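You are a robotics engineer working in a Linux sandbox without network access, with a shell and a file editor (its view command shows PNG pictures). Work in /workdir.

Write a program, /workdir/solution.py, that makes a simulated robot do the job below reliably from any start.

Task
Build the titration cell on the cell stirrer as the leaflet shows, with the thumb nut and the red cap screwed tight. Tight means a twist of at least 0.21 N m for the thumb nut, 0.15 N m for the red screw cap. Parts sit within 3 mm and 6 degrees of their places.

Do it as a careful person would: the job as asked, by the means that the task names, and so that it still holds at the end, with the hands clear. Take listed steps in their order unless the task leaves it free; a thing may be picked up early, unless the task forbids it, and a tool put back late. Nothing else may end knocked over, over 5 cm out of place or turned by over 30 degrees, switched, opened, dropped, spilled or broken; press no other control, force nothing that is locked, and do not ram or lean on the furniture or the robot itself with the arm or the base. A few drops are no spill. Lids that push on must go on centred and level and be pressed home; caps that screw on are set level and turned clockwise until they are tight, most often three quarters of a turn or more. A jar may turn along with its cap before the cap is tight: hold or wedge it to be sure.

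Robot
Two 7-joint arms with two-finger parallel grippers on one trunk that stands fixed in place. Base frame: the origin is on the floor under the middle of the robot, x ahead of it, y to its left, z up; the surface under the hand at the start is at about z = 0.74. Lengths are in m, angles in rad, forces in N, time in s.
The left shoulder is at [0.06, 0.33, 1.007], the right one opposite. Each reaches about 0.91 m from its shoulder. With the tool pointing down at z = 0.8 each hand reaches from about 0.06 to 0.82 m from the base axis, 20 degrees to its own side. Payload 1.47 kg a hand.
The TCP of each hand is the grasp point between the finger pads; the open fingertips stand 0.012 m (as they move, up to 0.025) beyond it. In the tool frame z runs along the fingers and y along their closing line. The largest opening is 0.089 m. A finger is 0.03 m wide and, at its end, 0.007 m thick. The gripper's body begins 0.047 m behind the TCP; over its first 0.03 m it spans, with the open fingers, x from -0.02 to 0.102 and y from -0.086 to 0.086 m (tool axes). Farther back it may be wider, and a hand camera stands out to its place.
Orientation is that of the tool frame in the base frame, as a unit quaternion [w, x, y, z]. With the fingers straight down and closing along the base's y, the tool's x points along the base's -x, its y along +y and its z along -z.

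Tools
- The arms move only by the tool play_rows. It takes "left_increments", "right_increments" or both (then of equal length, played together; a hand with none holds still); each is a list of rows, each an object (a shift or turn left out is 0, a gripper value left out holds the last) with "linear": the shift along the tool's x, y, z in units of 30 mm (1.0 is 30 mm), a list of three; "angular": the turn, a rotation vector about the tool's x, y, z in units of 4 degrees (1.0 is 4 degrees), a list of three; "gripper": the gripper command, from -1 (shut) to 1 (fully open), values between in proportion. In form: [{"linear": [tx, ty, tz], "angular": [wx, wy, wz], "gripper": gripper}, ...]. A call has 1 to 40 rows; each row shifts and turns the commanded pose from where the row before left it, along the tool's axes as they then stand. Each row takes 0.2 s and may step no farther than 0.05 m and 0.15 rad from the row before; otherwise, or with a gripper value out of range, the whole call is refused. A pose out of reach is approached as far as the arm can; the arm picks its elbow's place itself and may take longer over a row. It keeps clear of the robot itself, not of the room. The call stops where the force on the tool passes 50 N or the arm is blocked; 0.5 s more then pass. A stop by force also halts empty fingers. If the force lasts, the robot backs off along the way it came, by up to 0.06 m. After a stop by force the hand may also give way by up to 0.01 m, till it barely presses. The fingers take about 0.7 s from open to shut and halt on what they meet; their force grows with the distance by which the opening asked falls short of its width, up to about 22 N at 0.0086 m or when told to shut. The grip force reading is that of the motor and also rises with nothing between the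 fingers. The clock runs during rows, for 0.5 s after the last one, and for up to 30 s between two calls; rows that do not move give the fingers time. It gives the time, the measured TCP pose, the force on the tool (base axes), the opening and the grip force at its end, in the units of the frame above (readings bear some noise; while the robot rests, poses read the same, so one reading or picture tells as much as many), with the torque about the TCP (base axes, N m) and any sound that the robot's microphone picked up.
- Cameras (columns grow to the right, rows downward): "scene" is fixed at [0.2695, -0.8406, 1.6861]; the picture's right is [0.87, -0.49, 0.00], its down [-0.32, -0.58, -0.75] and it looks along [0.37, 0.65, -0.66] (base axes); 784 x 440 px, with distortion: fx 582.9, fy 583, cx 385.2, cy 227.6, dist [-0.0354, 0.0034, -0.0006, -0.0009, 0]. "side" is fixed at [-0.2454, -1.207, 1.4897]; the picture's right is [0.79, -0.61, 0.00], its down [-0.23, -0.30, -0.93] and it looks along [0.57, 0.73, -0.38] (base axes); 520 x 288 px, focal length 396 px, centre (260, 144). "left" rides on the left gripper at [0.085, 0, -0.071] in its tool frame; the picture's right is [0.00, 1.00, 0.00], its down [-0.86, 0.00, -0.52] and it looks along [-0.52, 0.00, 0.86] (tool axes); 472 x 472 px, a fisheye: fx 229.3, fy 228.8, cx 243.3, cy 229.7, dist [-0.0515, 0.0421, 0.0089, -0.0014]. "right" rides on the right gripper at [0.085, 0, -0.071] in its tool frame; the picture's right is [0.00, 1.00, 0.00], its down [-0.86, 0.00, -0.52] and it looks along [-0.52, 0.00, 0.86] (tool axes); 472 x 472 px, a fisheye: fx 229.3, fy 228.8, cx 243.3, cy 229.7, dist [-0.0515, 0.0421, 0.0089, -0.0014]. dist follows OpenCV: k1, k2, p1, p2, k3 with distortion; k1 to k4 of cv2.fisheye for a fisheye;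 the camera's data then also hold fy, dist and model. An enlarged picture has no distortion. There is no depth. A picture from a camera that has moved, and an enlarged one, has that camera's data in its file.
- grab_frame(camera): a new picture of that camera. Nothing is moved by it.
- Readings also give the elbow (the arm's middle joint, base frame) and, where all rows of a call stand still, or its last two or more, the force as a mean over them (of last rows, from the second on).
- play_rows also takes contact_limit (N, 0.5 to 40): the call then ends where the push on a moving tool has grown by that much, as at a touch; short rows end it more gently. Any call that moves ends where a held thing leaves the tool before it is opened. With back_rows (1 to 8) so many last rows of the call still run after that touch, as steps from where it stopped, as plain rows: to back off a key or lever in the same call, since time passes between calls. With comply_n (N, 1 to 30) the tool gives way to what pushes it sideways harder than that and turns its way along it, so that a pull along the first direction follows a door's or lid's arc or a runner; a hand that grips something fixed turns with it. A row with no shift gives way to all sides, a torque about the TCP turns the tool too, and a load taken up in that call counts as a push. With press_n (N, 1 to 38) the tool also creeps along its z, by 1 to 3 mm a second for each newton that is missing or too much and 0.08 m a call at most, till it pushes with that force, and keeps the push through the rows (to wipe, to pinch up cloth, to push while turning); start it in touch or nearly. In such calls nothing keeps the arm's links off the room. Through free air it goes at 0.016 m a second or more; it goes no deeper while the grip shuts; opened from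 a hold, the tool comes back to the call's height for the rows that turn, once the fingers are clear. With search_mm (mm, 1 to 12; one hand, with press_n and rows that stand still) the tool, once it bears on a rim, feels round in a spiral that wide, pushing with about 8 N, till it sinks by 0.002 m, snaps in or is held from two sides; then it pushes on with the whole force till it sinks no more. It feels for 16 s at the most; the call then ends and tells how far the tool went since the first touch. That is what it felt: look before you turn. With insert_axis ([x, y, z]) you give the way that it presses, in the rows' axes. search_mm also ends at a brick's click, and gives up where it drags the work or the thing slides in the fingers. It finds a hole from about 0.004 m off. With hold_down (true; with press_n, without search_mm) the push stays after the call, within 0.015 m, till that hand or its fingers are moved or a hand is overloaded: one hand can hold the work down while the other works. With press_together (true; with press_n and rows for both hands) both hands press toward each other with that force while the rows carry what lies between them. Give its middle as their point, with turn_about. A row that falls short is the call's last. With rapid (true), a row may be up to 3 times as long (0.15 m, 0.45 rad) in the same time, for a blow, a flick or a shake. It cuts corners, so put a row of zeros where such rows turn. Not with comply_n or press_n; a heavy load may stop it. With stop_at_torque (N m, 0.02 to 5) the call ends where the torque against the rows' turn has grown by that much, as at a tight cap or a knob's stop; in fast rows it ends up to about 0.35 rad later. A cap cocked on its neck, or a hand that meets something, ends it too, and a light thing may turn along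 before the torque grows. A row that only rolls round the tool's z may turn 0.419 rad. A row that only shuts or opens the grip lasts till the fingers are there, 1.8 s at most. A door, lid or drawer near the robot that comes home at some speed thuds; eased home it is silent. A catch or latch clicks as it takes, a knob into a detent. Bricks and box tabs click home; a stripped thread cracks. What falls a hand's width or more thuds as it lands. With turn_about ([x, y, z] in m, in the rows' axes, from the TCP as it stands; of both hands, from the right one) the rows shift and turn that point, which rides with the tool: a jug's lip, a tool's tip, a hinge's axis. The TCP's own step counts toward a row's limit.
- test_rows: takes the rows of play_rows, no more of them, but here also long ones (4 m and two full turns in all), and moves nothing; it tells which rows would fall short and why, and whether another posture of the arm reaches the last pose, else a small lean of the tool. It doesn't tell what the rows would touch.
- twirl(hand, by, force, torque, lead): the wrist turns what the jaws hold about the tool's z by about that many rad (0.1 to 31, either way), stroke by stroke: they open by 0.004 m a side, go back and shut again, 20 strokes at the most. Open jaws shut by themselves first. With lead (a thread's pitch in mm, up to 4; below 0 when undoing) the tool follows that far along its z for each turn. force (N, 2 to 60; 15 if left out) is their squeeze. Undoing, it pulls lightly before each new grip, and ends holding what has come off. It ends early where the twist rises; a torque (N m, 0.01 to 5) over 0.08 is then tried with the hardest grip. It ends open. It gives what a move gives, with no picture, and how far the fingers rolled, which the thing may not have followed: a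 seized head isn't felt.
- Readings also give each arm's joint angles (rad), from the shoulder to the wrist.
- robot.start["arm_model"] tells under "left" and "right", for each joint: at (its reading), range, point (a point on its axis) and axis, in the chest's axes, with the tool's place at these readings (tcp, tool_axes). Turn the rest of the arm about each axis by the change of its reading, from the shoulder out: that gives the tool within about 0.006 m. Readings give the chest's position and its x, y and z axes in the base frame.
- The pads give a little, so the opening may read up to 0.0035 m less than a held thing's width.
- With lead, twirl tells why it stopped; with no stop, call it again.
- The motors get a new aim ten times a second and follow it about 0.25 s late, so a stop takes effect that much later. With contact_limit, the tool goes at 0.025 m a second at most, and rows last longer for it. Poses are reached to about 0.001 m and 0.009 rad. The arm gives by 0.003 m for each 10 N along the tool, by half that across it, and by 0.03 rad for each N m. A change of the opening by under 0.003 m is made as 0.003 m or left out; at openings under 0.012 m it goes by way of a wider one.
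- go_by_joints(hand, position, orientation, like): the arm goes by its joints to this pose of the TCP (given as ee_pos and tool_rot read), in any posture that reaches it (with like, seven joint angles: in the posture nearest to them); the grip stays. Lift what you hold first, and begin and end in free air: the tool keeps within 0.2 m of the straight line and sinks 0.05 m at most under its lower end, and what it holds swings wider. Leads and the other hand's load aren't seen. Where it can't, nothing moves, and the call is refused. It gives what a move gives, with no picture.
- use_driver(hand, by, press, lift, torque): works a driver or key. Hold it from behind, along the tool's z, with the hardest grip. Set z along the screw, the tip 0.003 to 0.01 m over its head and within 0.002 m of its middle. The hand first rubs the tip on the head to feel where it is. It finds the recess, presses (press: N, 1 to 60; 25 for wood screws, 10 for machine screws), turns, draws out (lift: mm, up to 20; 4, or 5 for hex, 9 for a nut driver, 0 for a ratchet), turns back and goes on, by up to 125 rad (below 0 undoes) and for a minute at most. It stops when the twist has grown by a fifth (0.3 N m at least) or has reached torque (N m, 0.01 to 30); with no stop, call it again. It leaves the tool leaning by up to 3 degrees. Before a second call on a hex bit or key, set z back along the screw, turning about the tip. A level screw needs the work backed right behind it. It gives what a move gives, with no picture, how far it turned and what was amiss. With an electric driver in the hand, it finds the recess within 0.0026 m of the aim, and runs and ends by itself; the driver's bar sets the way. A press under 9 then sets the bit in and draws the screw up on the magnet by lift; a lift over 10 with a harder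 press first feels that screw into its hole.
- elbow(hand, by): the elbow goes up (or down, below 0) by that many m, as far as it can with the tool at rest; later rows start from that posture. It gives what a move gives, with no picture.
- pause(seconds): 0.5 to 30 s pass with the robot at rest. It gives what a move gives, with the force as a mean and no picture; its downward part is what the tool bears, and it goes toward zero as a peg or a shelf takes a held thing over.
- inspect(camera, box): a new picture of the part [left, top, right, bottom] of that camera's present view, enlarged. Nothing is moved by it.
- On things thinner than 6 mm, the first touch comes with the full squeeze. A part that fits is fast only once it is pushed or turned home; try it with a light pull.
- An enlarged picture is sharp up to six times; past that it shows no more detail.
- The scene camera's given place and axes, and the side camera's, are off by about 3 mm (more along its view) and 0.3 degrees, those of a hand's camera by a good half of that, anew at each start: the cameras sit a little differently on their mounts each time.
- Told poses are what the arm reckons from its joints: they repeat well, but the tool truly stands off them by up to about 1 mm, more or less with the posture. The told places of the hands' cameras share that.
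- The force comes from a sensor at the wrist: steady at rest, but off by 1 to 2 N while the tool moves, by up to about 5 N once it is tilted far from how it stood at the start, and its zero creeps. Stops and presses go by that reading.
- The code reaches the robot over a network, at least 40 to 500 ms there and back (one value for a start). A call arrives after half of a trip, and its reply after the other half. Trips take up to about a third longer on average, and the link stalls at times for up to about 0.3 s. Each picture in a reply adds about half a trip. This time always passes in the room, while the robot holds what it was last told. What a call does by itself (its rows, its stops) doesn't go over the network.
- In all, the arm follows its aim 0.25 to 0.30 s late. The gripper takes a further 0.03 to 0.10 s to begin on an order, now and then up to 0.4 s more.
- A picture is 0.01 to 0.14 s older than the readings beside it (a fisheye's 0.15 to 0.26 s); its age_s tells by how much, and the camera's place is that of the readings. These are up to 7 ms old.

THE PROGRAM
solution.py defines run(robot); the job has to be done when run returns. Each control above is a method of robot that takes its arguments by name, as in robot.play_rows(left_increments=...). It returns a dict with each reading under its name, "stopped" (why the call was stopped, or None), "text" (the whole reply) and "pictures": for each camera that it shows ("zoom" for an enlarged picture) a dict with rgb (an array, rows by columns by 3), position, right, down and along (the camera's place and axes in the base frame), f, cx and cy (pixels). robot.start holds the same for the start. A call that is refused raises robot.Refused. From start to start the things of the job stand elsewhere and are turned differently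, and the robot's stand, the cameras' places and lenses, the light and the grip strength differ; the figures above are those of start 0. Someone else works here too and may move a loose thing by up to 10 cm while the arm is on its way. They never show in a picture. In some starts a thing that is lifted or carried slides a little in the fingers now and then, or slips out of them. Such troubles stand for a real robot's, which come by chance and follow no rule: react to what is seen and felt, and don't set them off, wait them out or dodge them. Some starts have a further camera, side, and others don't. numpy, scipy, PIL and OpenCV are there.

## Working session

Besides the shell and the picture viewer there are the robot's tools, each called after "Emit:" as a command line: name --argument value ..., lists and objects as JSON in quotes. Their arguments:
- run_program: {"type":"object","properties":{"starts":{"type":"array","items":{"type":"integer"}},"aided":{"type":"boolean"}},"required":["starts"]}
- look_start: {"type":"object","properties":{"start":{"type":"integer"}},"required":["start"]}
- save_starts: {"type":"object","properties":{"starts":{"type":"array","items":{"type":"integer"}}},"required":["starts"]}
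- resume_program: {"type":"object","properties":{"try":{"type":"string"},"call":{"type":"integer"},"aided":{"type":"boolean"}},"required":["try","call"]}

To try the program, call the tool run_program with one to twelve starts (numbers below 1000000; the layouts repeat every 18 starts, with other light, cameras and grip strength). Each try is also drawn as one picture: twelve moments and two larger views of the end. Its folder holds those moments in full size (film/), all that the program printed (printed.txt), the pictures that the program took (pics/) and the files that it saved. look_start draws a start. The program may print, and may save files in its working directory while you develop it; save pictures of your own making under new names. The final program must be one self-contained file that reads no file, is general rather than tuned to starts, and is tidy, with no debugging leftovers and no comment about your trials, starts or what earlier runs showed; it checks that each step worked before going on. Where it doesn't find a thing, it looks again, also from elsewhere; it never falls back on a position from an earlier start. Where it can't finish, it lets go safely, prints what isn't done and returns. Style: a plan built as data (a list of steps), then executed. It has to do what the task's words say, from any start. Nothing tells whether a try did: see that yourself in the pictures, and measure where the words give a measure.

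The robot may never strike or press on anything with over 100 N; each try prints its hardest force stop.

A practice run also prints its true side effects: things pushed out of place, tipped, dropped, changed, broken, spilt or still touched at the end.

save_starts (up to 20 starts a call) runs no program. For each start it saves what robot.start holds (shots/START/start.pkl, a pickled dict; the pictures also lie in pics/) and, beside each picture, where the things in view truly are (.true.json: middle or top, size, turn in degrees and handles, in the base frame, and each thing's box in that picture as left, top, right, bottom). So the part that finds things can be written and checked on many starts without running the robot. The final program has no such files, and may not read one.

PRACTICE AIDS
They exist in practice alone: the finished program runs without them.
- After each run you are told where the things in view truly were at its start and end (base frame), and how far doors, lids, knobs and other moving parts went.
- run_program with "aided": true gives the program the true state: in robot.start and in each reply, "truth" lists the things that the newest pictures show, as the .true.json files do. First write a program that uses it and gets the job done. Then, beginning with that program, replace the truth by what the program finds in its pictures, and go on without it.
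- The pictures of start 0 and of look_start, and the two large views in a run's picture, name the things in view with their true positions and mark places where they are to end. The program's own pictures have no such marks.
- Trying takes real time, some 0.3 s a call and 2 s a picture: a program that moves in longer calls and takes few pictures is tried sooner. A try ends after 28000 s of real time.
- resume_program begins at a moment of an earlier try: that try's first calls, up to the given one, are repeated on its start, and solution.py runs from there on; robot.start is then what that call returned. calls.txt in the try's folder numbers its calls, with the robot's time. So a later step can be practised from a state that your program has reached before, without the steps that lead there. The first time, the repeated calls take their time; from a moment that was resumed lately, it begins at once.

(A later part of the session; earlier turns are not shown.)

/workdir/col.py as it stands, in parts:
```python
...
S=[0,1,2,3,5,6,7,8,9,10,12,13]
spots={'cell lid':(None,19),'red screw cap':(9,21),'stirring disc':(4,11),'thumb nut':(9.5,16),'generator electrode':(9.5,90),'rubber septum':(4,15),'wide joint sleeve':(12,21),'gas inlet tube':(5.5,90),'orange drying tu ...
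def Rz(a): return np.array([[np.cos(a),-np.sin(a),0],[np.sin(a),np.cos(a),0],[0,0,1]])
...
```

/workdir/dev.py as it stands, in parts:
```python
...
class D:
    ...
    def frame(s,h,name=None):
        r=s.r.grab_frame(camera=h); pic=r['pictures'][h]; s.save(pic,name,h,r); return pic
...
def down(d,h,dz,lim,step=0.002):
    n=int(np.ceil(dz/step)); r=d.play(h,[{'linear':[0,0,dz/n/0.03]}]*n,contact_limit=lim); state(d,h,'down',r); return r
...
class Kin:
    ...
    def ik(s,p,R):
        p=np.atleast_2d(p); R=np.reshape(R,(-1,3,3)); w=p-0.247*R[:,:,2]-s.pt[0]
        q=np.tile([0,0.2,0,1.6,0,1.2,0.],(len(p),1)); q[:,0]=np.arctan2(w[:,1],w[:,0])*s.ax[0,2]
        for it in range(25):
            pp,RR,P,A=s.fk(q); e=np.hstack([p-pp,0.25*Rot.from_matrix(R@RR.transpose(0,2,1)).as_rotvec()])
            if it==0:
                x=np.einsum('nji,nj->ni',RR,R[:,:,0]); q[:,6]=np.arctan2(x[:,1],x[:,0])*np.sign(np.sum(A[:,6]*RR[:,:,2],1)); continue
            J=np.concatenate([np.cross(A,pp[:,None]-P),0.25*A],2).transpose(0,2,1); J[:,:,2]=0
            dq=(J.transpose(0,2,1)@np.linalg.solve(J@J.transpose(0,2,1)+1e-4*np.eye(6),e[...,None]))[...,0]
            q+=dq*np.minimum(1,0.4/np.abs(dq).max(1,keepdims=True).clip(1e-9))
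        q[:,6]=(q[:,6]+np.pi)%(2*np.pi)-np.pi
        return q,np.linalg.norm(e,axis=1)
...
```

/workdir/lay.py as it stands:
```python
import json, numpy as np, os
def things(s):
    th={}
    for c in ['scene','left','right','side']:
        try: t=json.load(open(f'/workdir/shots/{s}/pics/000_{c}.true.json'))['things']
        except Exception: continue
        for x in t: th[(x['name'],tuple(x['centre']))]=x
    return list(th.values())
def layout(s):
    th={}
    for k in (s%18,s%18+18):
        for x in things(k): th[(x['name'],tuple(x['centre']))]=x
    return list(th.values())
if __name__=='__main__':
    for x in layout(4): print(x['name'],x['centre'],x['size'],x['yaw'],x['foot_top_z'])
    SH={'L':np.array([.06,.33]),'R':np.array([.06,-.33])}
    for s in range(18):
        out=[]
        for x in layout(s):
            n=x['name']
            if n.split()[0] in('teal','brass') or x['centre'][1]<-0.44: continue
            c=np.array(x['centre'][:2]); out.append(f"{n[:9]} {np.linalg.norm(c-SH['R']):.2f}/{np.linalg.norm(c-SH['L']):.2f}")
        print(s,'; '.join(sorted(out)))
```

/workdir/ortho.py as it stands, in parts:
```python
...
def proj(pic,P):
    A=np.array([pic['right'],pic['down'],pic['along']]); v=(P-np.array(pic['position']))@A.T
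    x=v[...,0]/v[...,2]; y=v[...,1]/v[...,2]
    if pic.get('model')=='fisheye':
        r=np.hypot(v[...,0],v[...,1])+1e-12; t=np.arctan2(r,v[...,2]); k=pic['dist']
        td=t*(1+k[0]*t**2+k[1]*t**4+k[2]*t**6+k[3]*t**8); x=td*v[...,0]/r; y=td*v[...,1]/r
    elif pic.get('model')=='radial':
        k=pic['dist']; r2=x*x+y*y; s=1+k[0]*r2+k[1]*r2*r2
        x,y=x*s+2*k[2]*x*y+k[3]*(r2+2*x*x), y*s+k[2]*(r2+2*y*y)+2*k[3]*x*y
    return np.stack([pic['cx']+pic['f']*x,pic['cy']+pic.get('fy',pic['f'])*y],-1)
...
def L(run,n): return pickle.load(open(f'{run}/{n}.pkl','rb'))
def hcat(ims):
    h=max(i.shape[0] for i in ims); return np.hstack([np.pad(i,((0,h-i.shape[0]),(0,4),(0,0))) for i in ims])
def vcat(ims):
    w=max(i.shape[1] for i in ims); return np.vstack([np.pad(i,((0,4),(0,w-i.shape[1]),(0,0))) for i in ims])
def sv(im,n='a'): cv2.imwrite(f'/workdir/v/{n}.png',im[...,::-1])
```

```bash
cd /workdir && cat > src/a_base.py <<'E'
"""Builds the titration cell on its stirrer, as the leaflet shows.

Shapes are given in mm in a thing's own frame; all else is in m and rad. A pose is a 4 x 4 matrix in the base frame.
"""
import itertools
from dataclasses import dataclass
from functools import cached_property

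import cv2
import numpy as np
from scipy.spatial.transform import Rotation

MM = 1e-3
UP = np.array([0.0, 0.0, 1.0])
TABLE = 0.74
BENCH = np.array([[0.28, -0.46], [0.92, 0.47]])     # the part of the table where the kit may stand
LEFT_WALL, FRONT_WALL = 0.49, 0.99


class Trouble(Exception):
    """Something did not go as it should have."""


# ---------------------------------------------------------------- poses

def pose_of(position=(0.0, 0.0, 0.0), rotvec=(0.0, 0.0, 0.0)):
    """Poses from positions and rotation vectors; either may be an array of them."""
    position, rotvec = np.broadcast_arrays(np.asarray(position, float), np.asarray(rotvec, float))
    pose = np.tile(np.eye(4), position.shape[:-1] + (1, 1))
    pose[..., :3, :3] = Rotation.from_rotvec(rotvec.reshape(-1, 3).copy()).as_matrix().reshape(rotvec.shape + (3,))
    pose[..., :3, 3] = position
    return pose


def spin(angle):
    """Turns about the z axis."""
    return pose_of(rotvec=np.multiply.outer(angle, UP))


def lift(height):
    """Shifts along the z axis."""
    return pose_of(np.multiply.outer(height, UP))


def attitude(heading, lean):
    """The tool with its camera toward `heading` and its fingers leaning that way from straight down."""
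    return spin(heading) @ np.diag([1.0, -1.0, -1.0, 1.0]) @ pose_of(rotvec=np.multiply.outer(lean, [0, 1, 0]))


def carry(pose, points):
    """Points given in the frame of one or more poses, in the outer frame."""
    return points @ np.swapaxes(pose[..., :3, :3], -1, -2) + pose[..., None, :3, 3]


def rotvec_of(pose):
    return Rotation.from_matrix(pose[..., :3, :3]).as_rotvec()


def lattice(low, high, spacing=np.inf):
    """Points that fill the box between two corners; only its corners if no spacing is given."""
    counts = np.maximum(2, np.ceil(np.abs(np.subtract(high, low)) / spacing) + 1).astype(int)
    axes = [np.unique(np.linspace(a, b, n)) for a, b, n in zip(low, high, counts)]
    return np.stack(np.meshgrid(*axes, indexing="ij"), -1).reshape(-1, len(axes))


inverse, norm = np.linalg.inv, np.linalg.norm
E
cat > src/b_parts.py <<'E'


# ---------------------------------------------------------------- the kit

@dataclass(frozen=True)
class Solid:
    """An upright prism whose outline is a circle or, with `half`, a rounded rectangle."""
    radius: float
    bottom: float
    top: float
    shade: str = ""             # how it stands out in a picture, if it is looked for
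    at: tuple = (0, 0)
    half: tuple = (0, 0)
    wall: float = np.inf        # its thickness, if it is a tube
    hole: bool = False

    def outline(self, count):
        """Points round the outline, and the normals there that lead out of the material."""
        angle = (np.arange(count) + 0.5) * 2 * np.pi / count
        ray = np.stack([np.cos(angle), np.sin(angle)], 1)
        if any(self.half):
            ray *= np.add(self.half, self.radius) / np.abs(ray).max(1, keepdims=True)
        core = np.clip(ray, np.negative(self.half), self.half)
        normal = (ray - core) / norm(ray - core, axis=1, keepdims=True)
        return (self.at + core + self.radius * normal) * MM, -normal if self.hole else normal

    def hull(self, levels=2):
        """Points on its side."""
        return np.concatenate([np.c_[self.outline(16)[0], np.full(16, z * MM)]
                               for z in np.linspace(self.bottom, self.top, levels)])

    def gap(self, points, upward):
        """Distance of points from it, with the room under it filled in; gaps over it count `upward` times."""
        x, y, z = points.T / MM
        beside = np.hypot(np.maximum(np.abs(x - self.at[0]) - self.half[0], 0),
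                          np.maximum(np.abs(y - self.at[1]) - self.half[1], 0)) - self.radius
        beside = np.maximum(beside, -beside - self.wall)
        over = upward * np.maximum(z - self.top, min(self.bottom, 0) - z)
        return MM * np.where((beside > 0) & (over > 0), np.hypot(beside, over), np.maximum(beside, over))


@dataclass(frozen=True)
class Grip:
    """The round band by which a part is held: its width, and the heights between which the fingers may lie."""
    width: float
    floor: float
    top: float
    at: tuple = (0, 0)


@dataclass(frozen=True)
class Kind:
    solids: tuple
    grip: Grip = None
    grain: float = 3.0          # the spacing at which a search cannot miss it

    @cached_property
    def body(self):
        return [solid for solid in self.solids if not solid.hole]

    @cached_property
    def edges(self):
        return [solid for solid in self.solids if solid.shade]

    @cached_property
    def points(self):
        return np.concatenate([solid.hull(4) for solid in self.body])

    @cached_property
    def extent(self):
        return norm(self.points[:, :2], axis=1).max()

    @cached_property
    def round(self):
        return not any(any(solid.at + solid.half) for solid in self.solids)


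def tube(radius, wall, bottom, top, shade):
    return Solid(radius, bottom, top, shade, wall=wall), Solid(radius - wall, bottom, top, shade, wall=wall, hole=True)


POST, NECK, WIDE_PORT, LEFT_PORT, RIGHT_PORT = (0, 68), (0, -27), (0, 20.5), (-25.5, -2.3), (25.5, -2.3)
NARROW_SLEEVE = Kind((Solid(6.6, 0, 12), Solid(9.5, 12, 21, "grey")), Grip(19, 13.2, 21))
KINDS = {
    "stirrer": Kind((*tube(28.5, 5, 42, 54, "dark"), Solid(3, 40, 42, "pale", (0, 18), (52, 72)),
                     Solid(7, 42, 141, at=POST), Solid(4, 141, 181, at=POST))),
    "rack": Kind((Solid(2, 0, 34, "wood", half=(80, 44)),), grain=10),
    "leaflet": Kind((Solid(1, 0, 0, "print", half=(209, 152)), Solid(15, -200, 15, half=(209, 152))), grain=20),
    "glass": Kind((Solid(22.5, 0, 30), Solid(38, 40, 100, wall=3), *tube(38, 3, 100, 100, "pale")), Grip(76, 72, 100)),
    "disc": Kind((Solid(10, 0, 11, "yellow"),), Grip(20, 5, 11), grain=4),
    "lid": Kind((Solid(43.5, 0, 19, "blue"), Solid(11, 8, 36, "blue", POST), Solid(9, 19, 41, at=NECK),
                 Solid(2, 8, 19, at=(0, 52), half=(12, 10)), Solid(11, 7, 19, "blue", WIDE_PORT, hole=True),
                 Solid(7.1, 7, 19, "blue", LEFT_PORT, hole=True), Solid(7.1, 7, 19, "blue", RIGHT_PORT, hole=True)),
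                Grip(18, 22, 41, NECK), grain=6),
    "thumb nut": Kind((Solid(9, 0, 4), Solid(14, 4, 16, "dark")), Grip(28, 2.5, 16), grain=4),
    "septum": Kind((Solid(4.5, 0, 7), Solid(8.3, 7, 15, "grey")), Grip(17, 8.2, 15)),
    "red cap": Kind((Solid(13.5, 0, 22, "red"),), Grip(27, 5, 22), grain=4),
    "left sleeve": NARROW_SLEEVE,
    "right sleeve": NARROW_SLEEVE,
    "wide sleeve": Kind((Solid(10.6, 0, 12), Solid(13.5, 12, 21, "grey")), Grip(27, 13.2, 21)),
    "black electrode": Kind((Solid(4.5, 0, 64), Solid(7.5, 64, 96, "dark"), Solid(5, 96, 104, "yellow")),
                            Grip(15, 74, 96)),
    "gas tube": Kind((Solid(4.5, 0, 64), Solid(7.5, 64, 90, "purple"), Solid(3.3, 90, 100)), Grip(15, 72, 90)),
    "generator": Kind((Solid(8.5, 0, 64), Solid(12, 64, 90, "green")), Grip(24, 72, 90), grain=4),
    "drying tube": Kind((Solid(5.3, 0, 12), Solid(11, 12, 52), Solid(8.5, 52, 62, "pale")), Grip(22, 30, 52)),
}
LOOSE = ("stirrer", "rack", "leaflet", "glass", "disc", "lid", "thumb nut", "red cap", "generator")
RACKED = {"wide sleeve": (-60, -26, 22), "left sleeve": (-20, -26, 22), "right sleeve": (20, -26, 22),
          "septum": (60, -26, 27), "drying tube": (-20, 26, 22), "black electrode": (20, 26, 4),
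          "gas tube": (60, 26, 4)}
LEAFLET_STANCE = pose_of((0, 0, 0.1325), (np.radians(60), 0, 0))
E
cat > src/c_vision.py <<'E'


# ---------------------------------------------------------------- seeing

HUES = {"blue": (-0.35, 0.51), "red": (1.0, -0.04), "yellow": (0.15, -0.8), "green": (-0.5, -0.26),
        "purple": (0.3, 0.42), "wood": (0.11, -0.26)}       # log red over green, log blue over green


class View:
    """An enlarged picture from a hand's camera. `screens` are point sets whose hulls hide what lies behind them."""

    def __init__(self, picture, offset, screens, white=None):
        axes = np.array([picture[key] for key in ("right", "down", "along")])
        self.eye, self.focal = picture["position"] + offset, picture["f"]
        lens = np.array([[self.focal, 0, picture["cx"]], [0, self.focal, picture["cy"]], [0, 0, 1]]) @ axes
        self.lens = np.c_[lens, -lens @ self.eye]
        self.open = np.ones(picture["rgb"].shape[:2], np.float32)
        for points in screens:
            pixels = carry(self.lens, points)
            pixels = pixels[pixels[:, 2] > 0.005]
            if len(pixels):
                hull = cv2.convexHull((pixels[:, :2] / pixels[:, 2:]).astype(np.int32))
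                cv2.fillConvexPoly(self.open, hull, 0)
        log = np.log(cv2.GaussianBlur(picture["rgb"].astype(np.float32), (0, 0), 0.8) + 6)
        self.white = np.median(log[:len(log) * 2 // 3], (0, 1)) if white is None else white
        red, green, blue = np.moveaxis(log - self.white, 2, 0)
        self.tint, self.light = (red - green) + 1j * (blue - green), (red + green + blue) / 3
        self.shades = {}

    def shade(self, name, blur):
        """A picture in which what is `name` stands about 1 over its surroundings."""
        if (name, blur) not in self.shades:
            if name in HUES:
                match = self.tint / complex(*HUES[name])
                image = np.clip(match.real - np.abs(match.imag), 0, 1.3)
            elif name == "print":
                image = np.clip((cv2.blur(self.light, (7, 7)) - self.light) / 0.03, 0, 3)
            else:
                by_light, by_tint = {"dark": (-1.5, -2.0), "pale": (4.0, -3.0), "grey": (0.0, -4.0)}[name]
                image = by_light * self.light + by_tint * np.abs(self.tint)
            self.shades[name, blur] = cv2.GaussianBlur(image.astype(np.float32), (0, 0), blur)
        return self.shades[name, blur]

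    def sample(self, image, poses, points):
        """An image's values at points (one set for each pose), and whether these are in plain view."""
        u, v, depth = np.moveaxis(carry((self.lens @ poses).astype(np.float32), points.astype(np.float32)), 2, 0)
        u, v = u / np.maximum(depth, 1e-3), v / np.maximum(depth, 1e-3)
        return cv2.remap(image, u, v, cv2.INTER_LINEAR), cv2.remap(self.open, u, v, cv2.INTER_NEAREST)


def likeness(views, edges, poses, scale, count=32):
    """How well the pictures show these edges for each pose, from -1 to 1, judged `scale` to either side of them."""
    total, seen = np.zeros(len(poses)), np.zeros(len(poses))
    for view in views:
        pixels = carry(view.lens, poses[:, :3, 3])
        inside = np.abs(pixels[:, :2] / pixels[:, 2:] - len(view.open) / 2).max(1) < 1.5 * len(view.open)
        chosen = np.flatnonzero(inside & (pixels[:, 2] > 0))
        for some in np.array_split(chosen, len(chosen) // 20000 + 1) if len(chosen) else ():
            blur = max(0.5, round(0.8 * scale * view.focal / np.median(pixels[chosen, 2])) / 2)
            eye = np.einsum("nji,nj->ni", poses[some, :3, :3], view.eye - poses[some, :3, 3])
            for solid in edges:
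                point, normal = solid.outline(count)
                sight = eye[:, None, :2] - point
                facing = np.clip(4 * (sight * normal).sum(2) / np.hypot(sight[..., 0], sight[..., 1]), -1, 1)
                height = MM * (solid.top + solid.bottom - facing * (solid.top - solid.bottom))[..., None] / 2 * UP
                image, normal = view.shade(solid.shade, blur), np.c_[normal, np.zeros(count)]
                point = np.c_[point, np.zeros(count)] + height
                inner, inner_seen = view.sample(image, poses[some], point - min(scale, solid.wall * MM / 2) * normal)
                outer, outer_seen = view.sample(image, poses[some], point + scale * normal)
                total[some] += (np.tanh(1.5 * (inner - outer)) * inner_seen * outer_seen).sum(1)
                seen[some] += (inner_seen * outer_seen).sum(1)
    return total / np.maximum(seen, 0.6 * count * len(edges))


def nudged(pose, steps):
    """The pose shifted by steps[:, :3] and turned about its own origin by steps[:, 3:], along the base's axes."""
    poses = pose_of(rotvec=steps[:, 3:]) @ pose
    poses[:, :3, 3] = pose[:3, 3] + steps[:, :3]
    return poses


def ways_on_table(kind):
    return np.eye(6)[:2] if kind.round else np.eye(6)[[0, 1, 5]] / [[1], [1], [kind.extent]]


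def refine(views, edges, pose, ways, scales):
    """Climbs from a pose to the one that the pictures show best; gives it with its likeness."""
    steps = np.array(list(itertools.product((0, -1, 1), repeat=len(ways)))) @ ways
    for scale in scales:
        for stride in (scale / 2, scale / 5, scale / 12):
            for _ in range(6):
                poses = nudged(pose, steps * stride)
                scores = likeness(views, edges, poses, scale)
                pose = poses[scores.argmax()]
                if scores.argmax() == 0:
                    break
    return pose, scores.max()


def search(views, kind, stance, area, finest):
    """The best pose for a thing that stands like `stance` somewhere in an area, with its likeness."""
    grain, edges = kind.grain * MM, kind.edges
    yaws = np.zeros(1) if kind.round else np.arange(-np.pi, np.pi, min(grain / kind.extent * 1.5, 0.2))
    centred = [solid for solid in edges if not any(solid.at + solid.half)]
    places = lattice(*area, grain)
    poses = np.repeat((spin(np.zeros(1) if centred else yaws[yaws < 0]) @ stance)[:, None], len(places), 1)
    poses[..., :2, 3] = places
    scores = np.array([likeness(views, centred or edges, turned, grain, 16 if centred else 32) for turned in poses])
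    scores, found = scores.max(0), []
    for _ in range(6):
        if np.isfinite(scores.max()):
            place = places[scores.argmax()]
            scores[norm(places - place, axis=1) < 3 * grain] = -np.inf
            turned = spin(yaws) @ stance
            turned[:, :2, 3] = place
            best = turned[likeness(views, edges, turned, grain).argmax()]
            found.append(refine(views, edges, best, ways_on_table(kind), (grain, max(finest, grain / 2))))
    pose, score = max(found, key=lambda pair: pair[1])
    if finest < grain / 2:
        pose, score = refine(views, edges, pose, ways_on_table(kind), np.geomspace(grain / 2, finest, 3)[1:])
    return (pose, score, sorted(f[1] for f in found)[-2:])
E
cat > src/d_hand.py <<'E'


# ---------------------------------------------------------------- the hand

CAMERA = np.array([85.0, 0.0, -71.0]) * MM
FULL_OPENING = 0.089


def fingertip(opening):
    """How far the fingertips stand beyond the TCP."""
    return np.sqrt(0.055 ** 2 - (opening / 2 - 0.0095) ** 2) - 0.030


def hand_boxes(opening):
    """Fingers with their linkages, then palm, cable box, camera and wrist, as pairs of corners in the tool frame."""
    finger = [[(-16, 0, -40), (16, 7, 0)], [(-8.3, 7, -40), (8.3, 13.5, -8)], [(-14, 2, -58), (14, 17, -39)]]
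    finger += [[(-14, 10 + 7 * k, -80), (14, 17 + 7 * k, -44 - 6.5 * k)] for k in (1, 2, 3, 4)]
    finger = MM * np.array(finger) + (0, opening / 2, fingertip(opening))
    body = MM * np.array([[(-22, -51, -150), (38, 51, -47)], [(-58, -19, -125), (-33, 19, -82)],
                          [(75, -16, -104), (115, 16, -66)], [(-50, -50, -290), (50, 50, -150)]])
    return np.concatenate([finger, finger * (1, -1, 1), body])
E
cat > tv.py <<'E'
import sys,time
for f in 'a_base b_parts c_vision d_hand'.split(): exec(open(f'src/{f}.py').read())
from ortho import L,hcat,vcat,sv
from lay import layout
S=[0,1,2,3,5,6,7,8,9,10,12,13]
TN={'stirrer':'cell stirrer','rack':'electrode holder','leaflet':'cell leaflet','glass':'glass cell body','disc':'stirring disc','lid':'cell lid','thumb nut':'thumb nut','red cap':'red screw cap','generator':'generator electrode','septum':'rubber septum','wide sleeve':'wide joint sleeve','left sleeve':'narrow joint sleeve','right sleeve':'narrow joint sleeve','black electrode':'black indicator electrode','gas tube':'gas inlet tube','drying tube':'orange drying tube'}
def tpose(t,name):
    p=pose_of([t['centre'][0],t['centre'][1],t['foot_top_z'][0]])@spin(np.radians(t['yaw']))
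    return p@pose_of((0,-0.018,0)) if name in('lid','stirrer') else p
def view(p,white=None):
    T=np.eye(4); T[:3,3],T[:3,:3]=p['tcp']
    v=View(p,np.zeros(3),[carry(T,lattice(a-0.004,b+0.004)) for a,b in np.sort(hand_boxes(p['width'])[:15],1)],white); v.rgb=p['rgb']; return v
def views(s): return [view(L(f'runs/014_start{s}',f'{h}{k}_z')) for h in('left','right') for k in range(3)]
def draw(im,v,kind,pose,col=(255,0,255)):
    for so in kind.edges:
        for z in(so.top,so.bottom):
            P=np.c_[so.outline(48)[0],np.full(48,z*MM)]; u=carry(v.lens,carry(pose,P)); u=u[u[:,2]>0]; u=u[:,:2]/u[:,2:]
            for a in u:
                if abs(a).max()<2000: cv2.circle(im,tuple(a.round().astype(int)),0,col,-1)
if __name__=='__main__':
  names=sys.argv[1].split(',') if len(sys.argv)>1 else LOOSE
  for s in S:
    V=views(s); out=[]; t0=time.time(); ims=[v.rgb.copy() for v in V]
    for n in names:
        k=KINDS[n]; st=lift(TABLE)@(LEAFLET_STANCE if n=='leaflet' else np.eye(4))
        p,sc,two=search(V,k,st,BENCH,k.grain*MM/2)
        tr=[tpose(t,n) for t in layout(s) if t['name']==TN[n]]
        e=norm(tr[0][:2,3]-p[:2,3])*1e3 if tr else -1; dy=np.degrees(rotvec_of(inverse(tr[0])@p)[2]) if tr and not k.round else 0
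        out.append(f"{n[:4]} {e:.0f}"+(f"/{dy:.0f}d" if not k.round else '')+f" {two[1]:.2f}|{two[0]:.2f}"+(f" {p[:2,3].round(3)} {np.degrees(np.arctan2(p[1,0],p[0,0])):.0f}" if n=='leaflet' else ''))
        for im,v in zip(ims,V): draw(im,v,k,p)
    print(s,'; '.join(out),f'{time.time()-t0:.0f}s'); sv(vcat([hcat(ims[:3]),hcat(ims[3:])]),f's{s}')
E
python tv.py
```

```text
0 stir 2/-0d 0.62|0.19; rack -1/0d 0.80|0.80; leaf -1/0d 0.59|0.54 [ 0.897 -0.127] -91; glas 4 0.91|0.24; disc 2 0.79|0.17; lid 3/0d 0.55|0.55; thum 2 0.83|0.83; red  2 0.67|0.67; gene 3 0.88|0.88 8s
1 stir 3/-1d 0.56|0.19; rack 4/180d 0.80|0.50; leaf -1/0d 0.67|0.67 [ 0.877 -0.202] -84; glas 2 0.75|0.22; disc 1 0.82|0.82; lid 2/0d 0.60|0.31; thum 2 0.84|0.84; red  2 0.61|0.61; gene 4 0.68|0.68 9s
2 stir 4/-0d 0.65|0.65; rack 4/-179d 0.82|0.82; leaf -1/0d 0.58|0.52 [0.84  0.004] -94; glas 4 0.62|0.22; disc 3 0.78|0.78; lid 4/0d 0.65|0.34; thum 4 0.81|0.81; red  4 0.60|0.60; gene 3 0.82|0.82 9s
3 stir 2/0d 0.58|0.18; rack -1/0d 0.79|0.79; leaf -1/0d 0.51|0.38 [ 0.916 -0.071] -92; glas 3 0.74|0.25; disc 3 0.66|0.66; lid 3/-0d 0.59|0.27; thum 3 0.84|0.84; red  3 0.62|0.62; gene 2 0.64|0.64 9s
5 stir 1/-0d 0.70|0.21; rack 1/-180d 0.81|0.53; leaf -1/0d 0.59|0.55 [ 0.862 -0.129] -95; glas 2 0.74|0.21; disc 2 0.72|0.72; lid 2/-0d 0.73|0.41; thum 2 0.86|0.43; red  2 0.65|0.65; gene 3 0.75|0.75 8s
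6 stir 2/-1d 0.67|0.23; rack 1/-1d 0.82|0.49; leaf -1/0d 0.60|0.56 [ 0.857 -0.133] -93; glas 1 0.91|0.25; disc 1 0.76|0.76; lid 2/1d 0.53|0.53; thum 2 0.83|0.83; red  1 0.71|0.71; gene 1 0.82|0.82 8s
7 stir 2/-0d 0.63|0.20; rack -1/0d 0.79|0.51; leaf -1/0d 0.56|0.56 [ 0.888 -0.083] -89; glas 1 0.86|0.21; disc 0 0.82|0.82; lid 1/0d 0.72|0.38; thum 1 0.82|0.82; red  1 0.66|0.66; gene 1 0.73|0.73 8s
8 stir 2/1d 0.58|0.58; rack -1/0d 0.80|0.49; leaf -1/0d 0.54|0.51 [ 0.83  -0.171] -90; glas 1 0.70|0.24; disc 2 0.76|0.76; lid 4/2d 0.64|0.35; thum 2 0.82|0.82; red  1 0.63|0.63; gene 1 0.72|0.72 8s
9 stir 3/-1d 0.57|0.21; rack 1/-1d 0.75|0.39; leaf -1/0d 0.58|0.53 [ 0.819 -0.141] -89; glas 1 0.73|0.22; disc 1 0.75|0.75; lid 5/1d 0.71|0.38; thum 2 0.75|0.75; red  2 0.68|0.68; gene 2 0.73|0.73 8s
10 stir 2/-0d 0.62|0.26; rack -1/0d 0.78|0.78; leaf -1/0d 0.49|0.44 [ 0.806 -0.147] -93; glas 2 0.56|0.24; disc 1 0.76|0.76; lid 3/1d 0.73|0.37; thum 1 0.80|0.80; red  2 0.61|0.61; gene 2 0.68|0.67 8s
12 stir 1/-1d 0.59|0.25; rack 2/179d 0.79|0.47; leaf -1/0d 0.53|0.49 [ 0.829 -0.082] -94; glas 1 0.88|0.23; disc 1 0.73|0.73; lid 1/-0d 0.61|0.30; thum 0 0.81|0.44; red  2 0.74|0.74; gene 0 0.80|0.80 8s
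13 stir 1/-1d 0.59|0.59; rack 2/-1d 0.76|0.40; leaf 30/-1d 0.51|0.49 [ 0.786 -0.066] -96; glas 1 0.80|0.35; disc 2 0.70|0.70; lid 2/-0d 0.71|0.39; thum 2 0.70|0.70; red  2 0.59|0.59; gene 2 0.70|0.70 8s
```

View /workdir/v/s13.png

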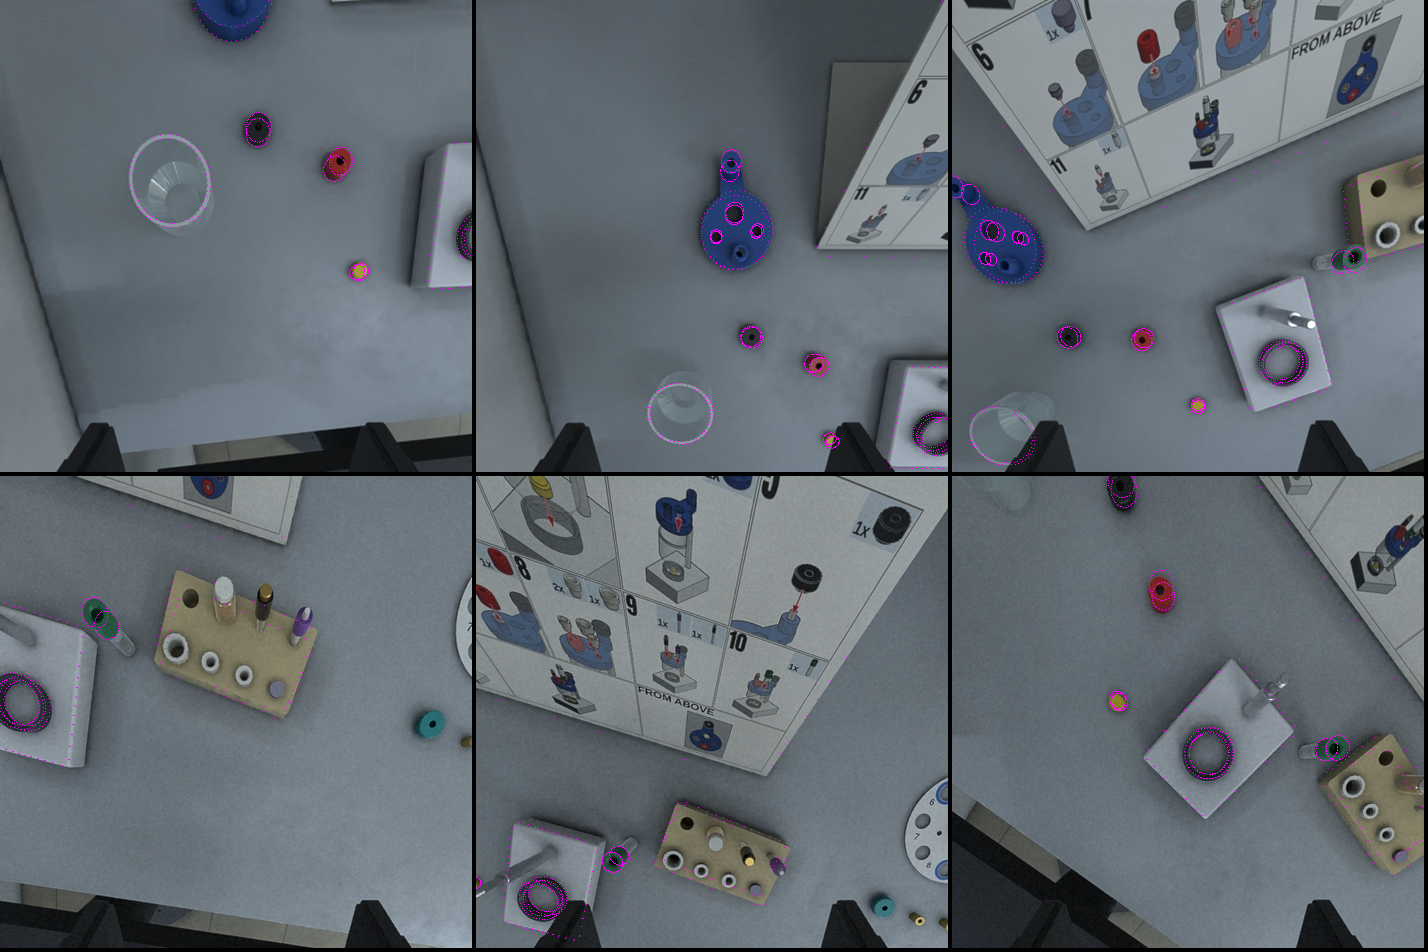

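```bash
cd /workdir && cat > t.py <<'E'
from tv import *
ims=[]
for s in S:
    V=views(s); k=KINDS['leaflet']; p,sc,two=search(V,k,lift(TABLE)@LEAFLET_STANCE,BENCH,0.01)
    for v in (V[2],V[4]):
        im=v.rgb.copy(); P=np.c_[k.edges[0].outline(400)[0],np.zeros(400)]; u=carry(v.lens,carry(p,P)); u=u[:,:2]/u[:,2:]
        cv2.polylines(im,[u.round().astype(np.int32)],True,(255,0,255),2); ims.append(cv2.resize(im,(236,236),interpolation=cv2.INTER_AREA))
sv(vcat([hcat(ims[i:i+6]) for i in range(0,24,6)]))
E
python t.py
```

```text
(no output)
```

View /workdir/v/a.png

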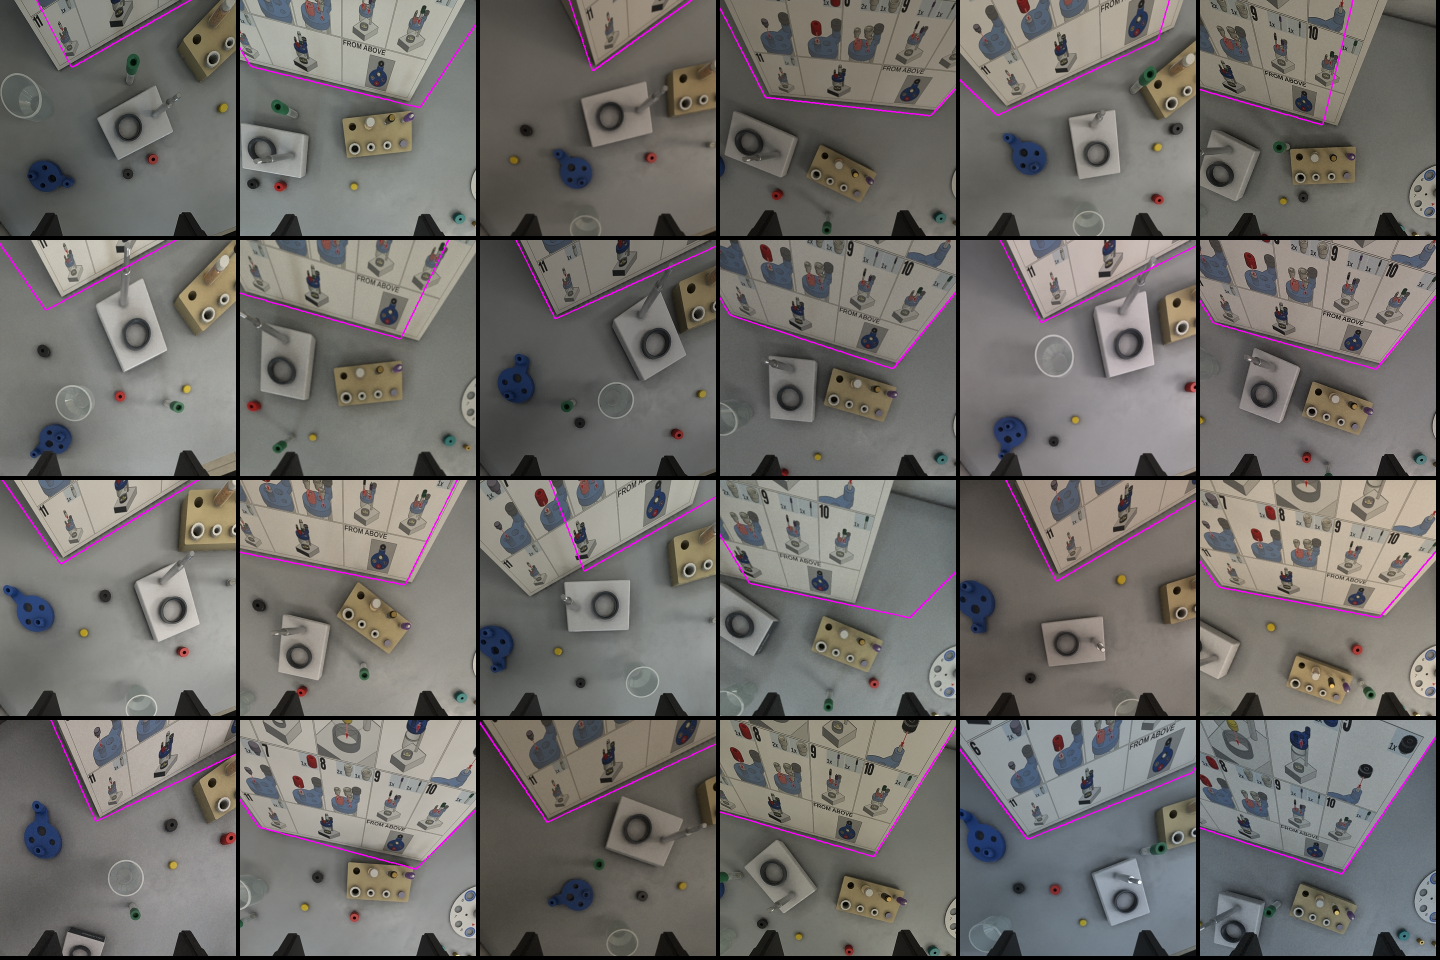

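```bash
cd /workdir && python - <<'E'
import re
s=open('src/c_vision.py').read()
s=s.replace('''            elif name == "print":
                image = np.clip((cv2.blur(self.light, (7, 7)) - self.light) / 0.03, 0, 3)
''','''            elif name == "paper":
                ink = np.clip((cv2.blur(self.light, (7, 7)) - self.light - 0.05) / 0.02, 0, 3)
                image = ink + np.clip(-cv2.blur(self.tint.imag, (7, 7)) / 0.1, -0.5, 1)
''')
open('src/c_vision.py','w').write(s)
s=open('src/b_parts.py').read().replace('"print"','"paper"'); open('src/b_parts.py','w').write(s)
E
sed -i 's/for v in (V\[2\],V\[4\]):/print(s,p[:2,3].round(3),round(sc,2),np.round(two,2))\n    for v in (V[2],V[4]):/' t.py; python t.py
```

```text
0 [ 0.898 -0.091] 0.65 [0.57 0.65]
1 [ 0.878 -0.202] 0.76 [0.4  0.76]
2 [ 0.839 -0.02 ] 0.63 [0.43 0.63]
3 [ 0.913 -0.109] 0.69 [0.46 0.69]
5 [ 0.864 -0.128] 0.71 [0.59 0.71]
6 [ 0.859 -0.132] 0.7 [0.52 0.7 ]
7 [ 0.888 -0.089] 0.65 [0.54 0.65]
8 [ 0.829 -0.019] 0.55 [0.5  0.55]
9 [ 0.819 -0.143] 0.66 [0.51 0.66]
10 [ 0.693 -0.389] 0.51 [0.47 0.51]
12 [ 0.83 -0.08] 0.7 [0.55 0.7 ]
13 [ 0.788 -0.061] 0.66 [0.44 0.66]
```

View /workdir/v/a.png

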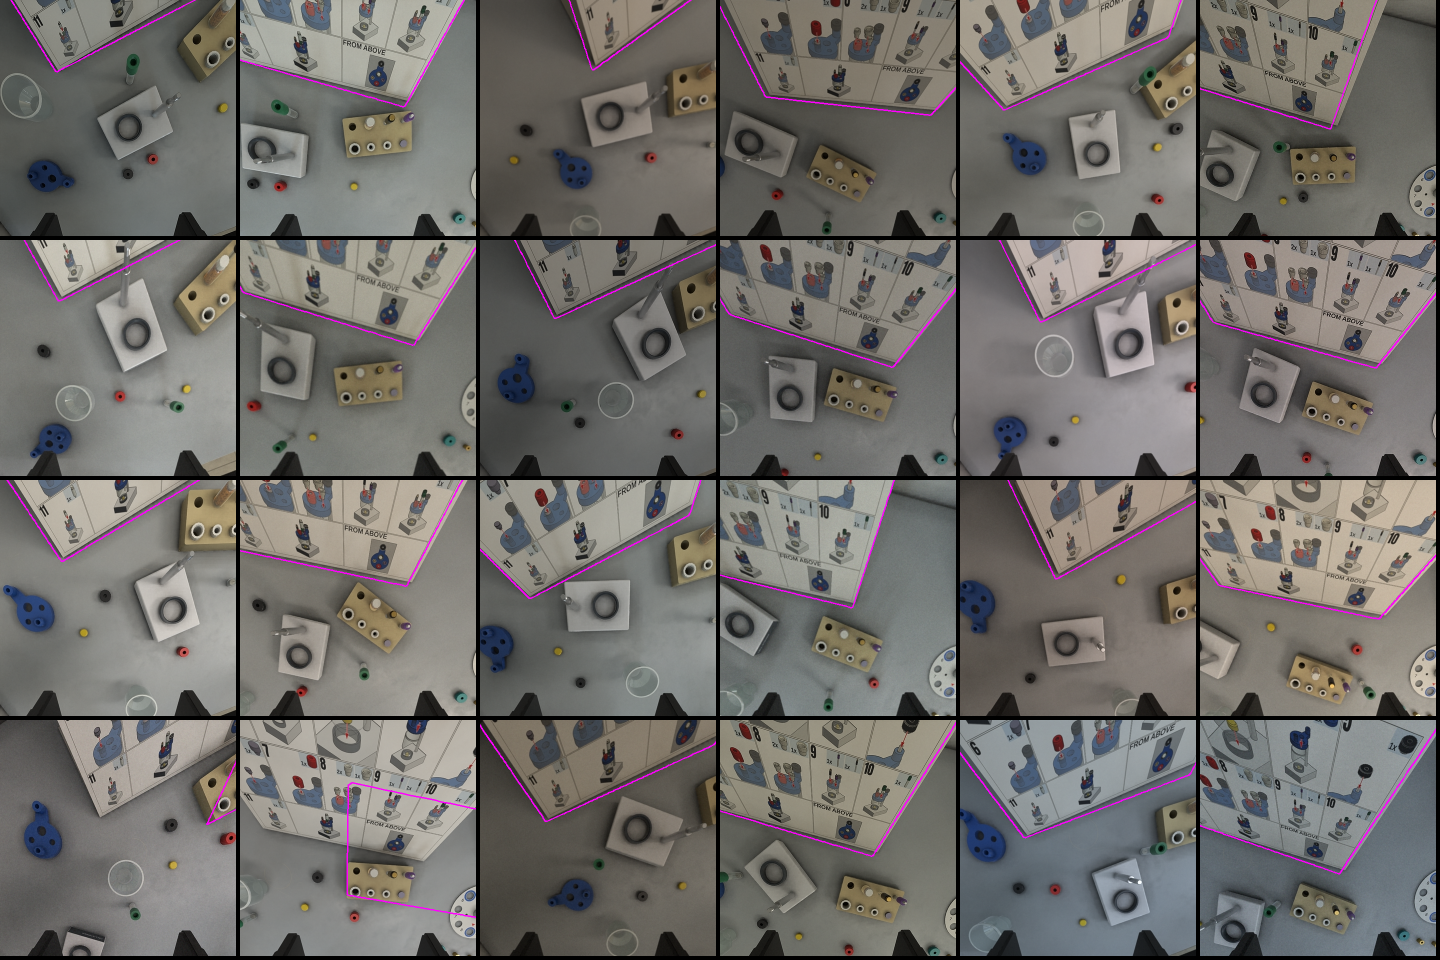

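```bash
cd /workdir && python - <<'E'
s=open('src/c_vision.py').read()
s=s.replace('''                image = ink + np.clip(-cv2.blur(self.tint.imag, (7, 7)) / 0.1, -0.5, 1)
''','''                cream = -cv2.blur(self.tint.imag, (7, 7)) / 0.1
                image = (ink + np.clip(cream, -0.5, 1)) * (cream < 2)
''')
s=s.replace("return total / np.maximum(seen, 0.6 * count * len(edges))","return 1.4 * total / (seen + 0.4 * count * len(edges))")
open('src/c_vision.py','w').write(s)
E
python t.py; python tv.py stirrer,glass,disc,lid,'thumb nut','red cap',generator,rack | cut -c1-200
```

```text
0 [ 0.897 -0.09 ] 0.61 [0.45 0.61]
1 [ 0.878 -0.202] 0.67 [0.67 0.67]
2 [ 0.839 -0.02 ] 0.66 [0.58 0.66]
3 [ 0.913 -0.109] 0.63 [0.43 0.63]
5 [ 0.864 -0.127] 0.7 [0.7 0.7]
6 [ 0.859 -0.132] 0.7 [0.49 0.7 ]
7 [ 0.888 -0.088] 0.64 [0.45 0.64]
8 [ 0.829 -0.019] 0.58 [0.35 0.58]
9 [ 0.82  -0.142] 0.69 [0.47 0.69]
10 [ 0.806 -0.147] 0.57 [0.43 0.57]
12 [ 0.83 -0.08] 0.74 [0.54 0.74]
13 [ 0.789 -0.061] 0.73 [0.61 0.73]
0 stir 2/-0d 0.79|0.19; glas 4 1.05|0.21; disc 2 1.01|1.01; lid 3/0d 0.69|0.69; thum 2 1.07|1.07; red  2 0.88|0.88; gene 3 1.07|1.07; rack -1/0d 0.96|0.96 7s
1 stir 3/-1d 0.72|0.72; glas 2 0.91|0.22; disc 1 1.02|1.02; lid 2/0d 0.76|0.41; thum 2 1.02|1.02; red  2 0.78|0.78; gene 4 0.84|0.84; rack 4/180d 1.00|0.62 7s
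2 stir 4/-0d 0.85|0.85; glas 4 0.75|0.24; disc 3 1.00|1.00; lid 4/0d 0.82|0.43; thum 4 1.03|1.03; red  4 0.74|0.74; gene 3 1.01|1.01; rack 4/-179d 1.01|1.01 7s
3 stir 2/0d 0.73|0.73; glas 3 0.93|0.21; disc 3 0.84|0.84; lid 3/-1d 0.73|0.40; thum 3 0.98|0.98; red  3 0.81|0.81; gene 2 0.81|0.81; rack -1/0d 0.96|0.96 8s
5 stir 1/-0d 0.89|0.21; glas 2 0.93|0.21; disc 2 0.92|0.92; lid 2/-0d 0.89|0.50; thum 2 1.09|1.09; red  3 0.80|0.80; gene 3 0.95|0.95; rack 1/-180d 0.98|0.64 8s
6 stir 2/-1d 0.85|0.23; glas 1 1.10|0.25; disc 1 0.97|0.97; lid 2/1d 0.66|0.66; thum 2 1.06|1.06; red  1 0.89|0.89; gene 1 0.95|0.95; rack 1/-1d 1.01|0.60 8s
7 stir 2/-0d 0.80|0.15; glas 1 1.04|0.19; disc 0 1.04|1.04; lid 1/0d 0.87|0.46; thum 1 1.06|1.06; red  1 0.83|0.83; gene 1 0.89|0.89; rack -1/0d 0.95|0.61 8s
8 stir 2/1d 0.75|0.75; glas 1 0.86|0.20; disc 2 0.96|0.96; lid 4/2d 0.79|0.44; thum 2 1.04|1.04; red  1 0.77|0.77; gene 1 0.89|0.89; rack -1/0d 0.98|0.61 8s
9 stir 3/-1d 0.73|0.73; glas 1 0.84|0.22; disc 1 0.95|0.95; lid 5/1d 0.84|0.45; thum 2 0.96|0.96; red  2 0.79|0.79; gene 2 0.82|0.82; rack 1/-1d 0.94|0.49 8s
10 stir 2/0d 0.76|0.26; glas 2 0.71|0.24; disc 1 0.97|0.97; lid 3/1d 0.86|0.44; thum 1 1.02|1.02; red  2 0.77|0.77; gene 1 0.85|0.85; rack -1/0d 0.96|0.96 8s
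12 stir 1/-1d 0.74|0.58; glas 1 1.08|0.21; disc 1 0.93|0.93; lid 1/-0d 0.78|0.38; thum 0 1.05|1.05; red  2 0.85|0.85; gene 0 1.02|1.02; rack 2/180d 0.97|0.57 8s
13 stir 1/-1d 0.76|0.76; glas 1 0.97|0.31; disc 2 0.88|0.88; lid 2/-0d 0.83|0.45; thum 2 0.88|0.88; red  2 0.75|0.75; gene 2 0.89|0.89; rack 2/-1d 0.94|0.50 8s
```

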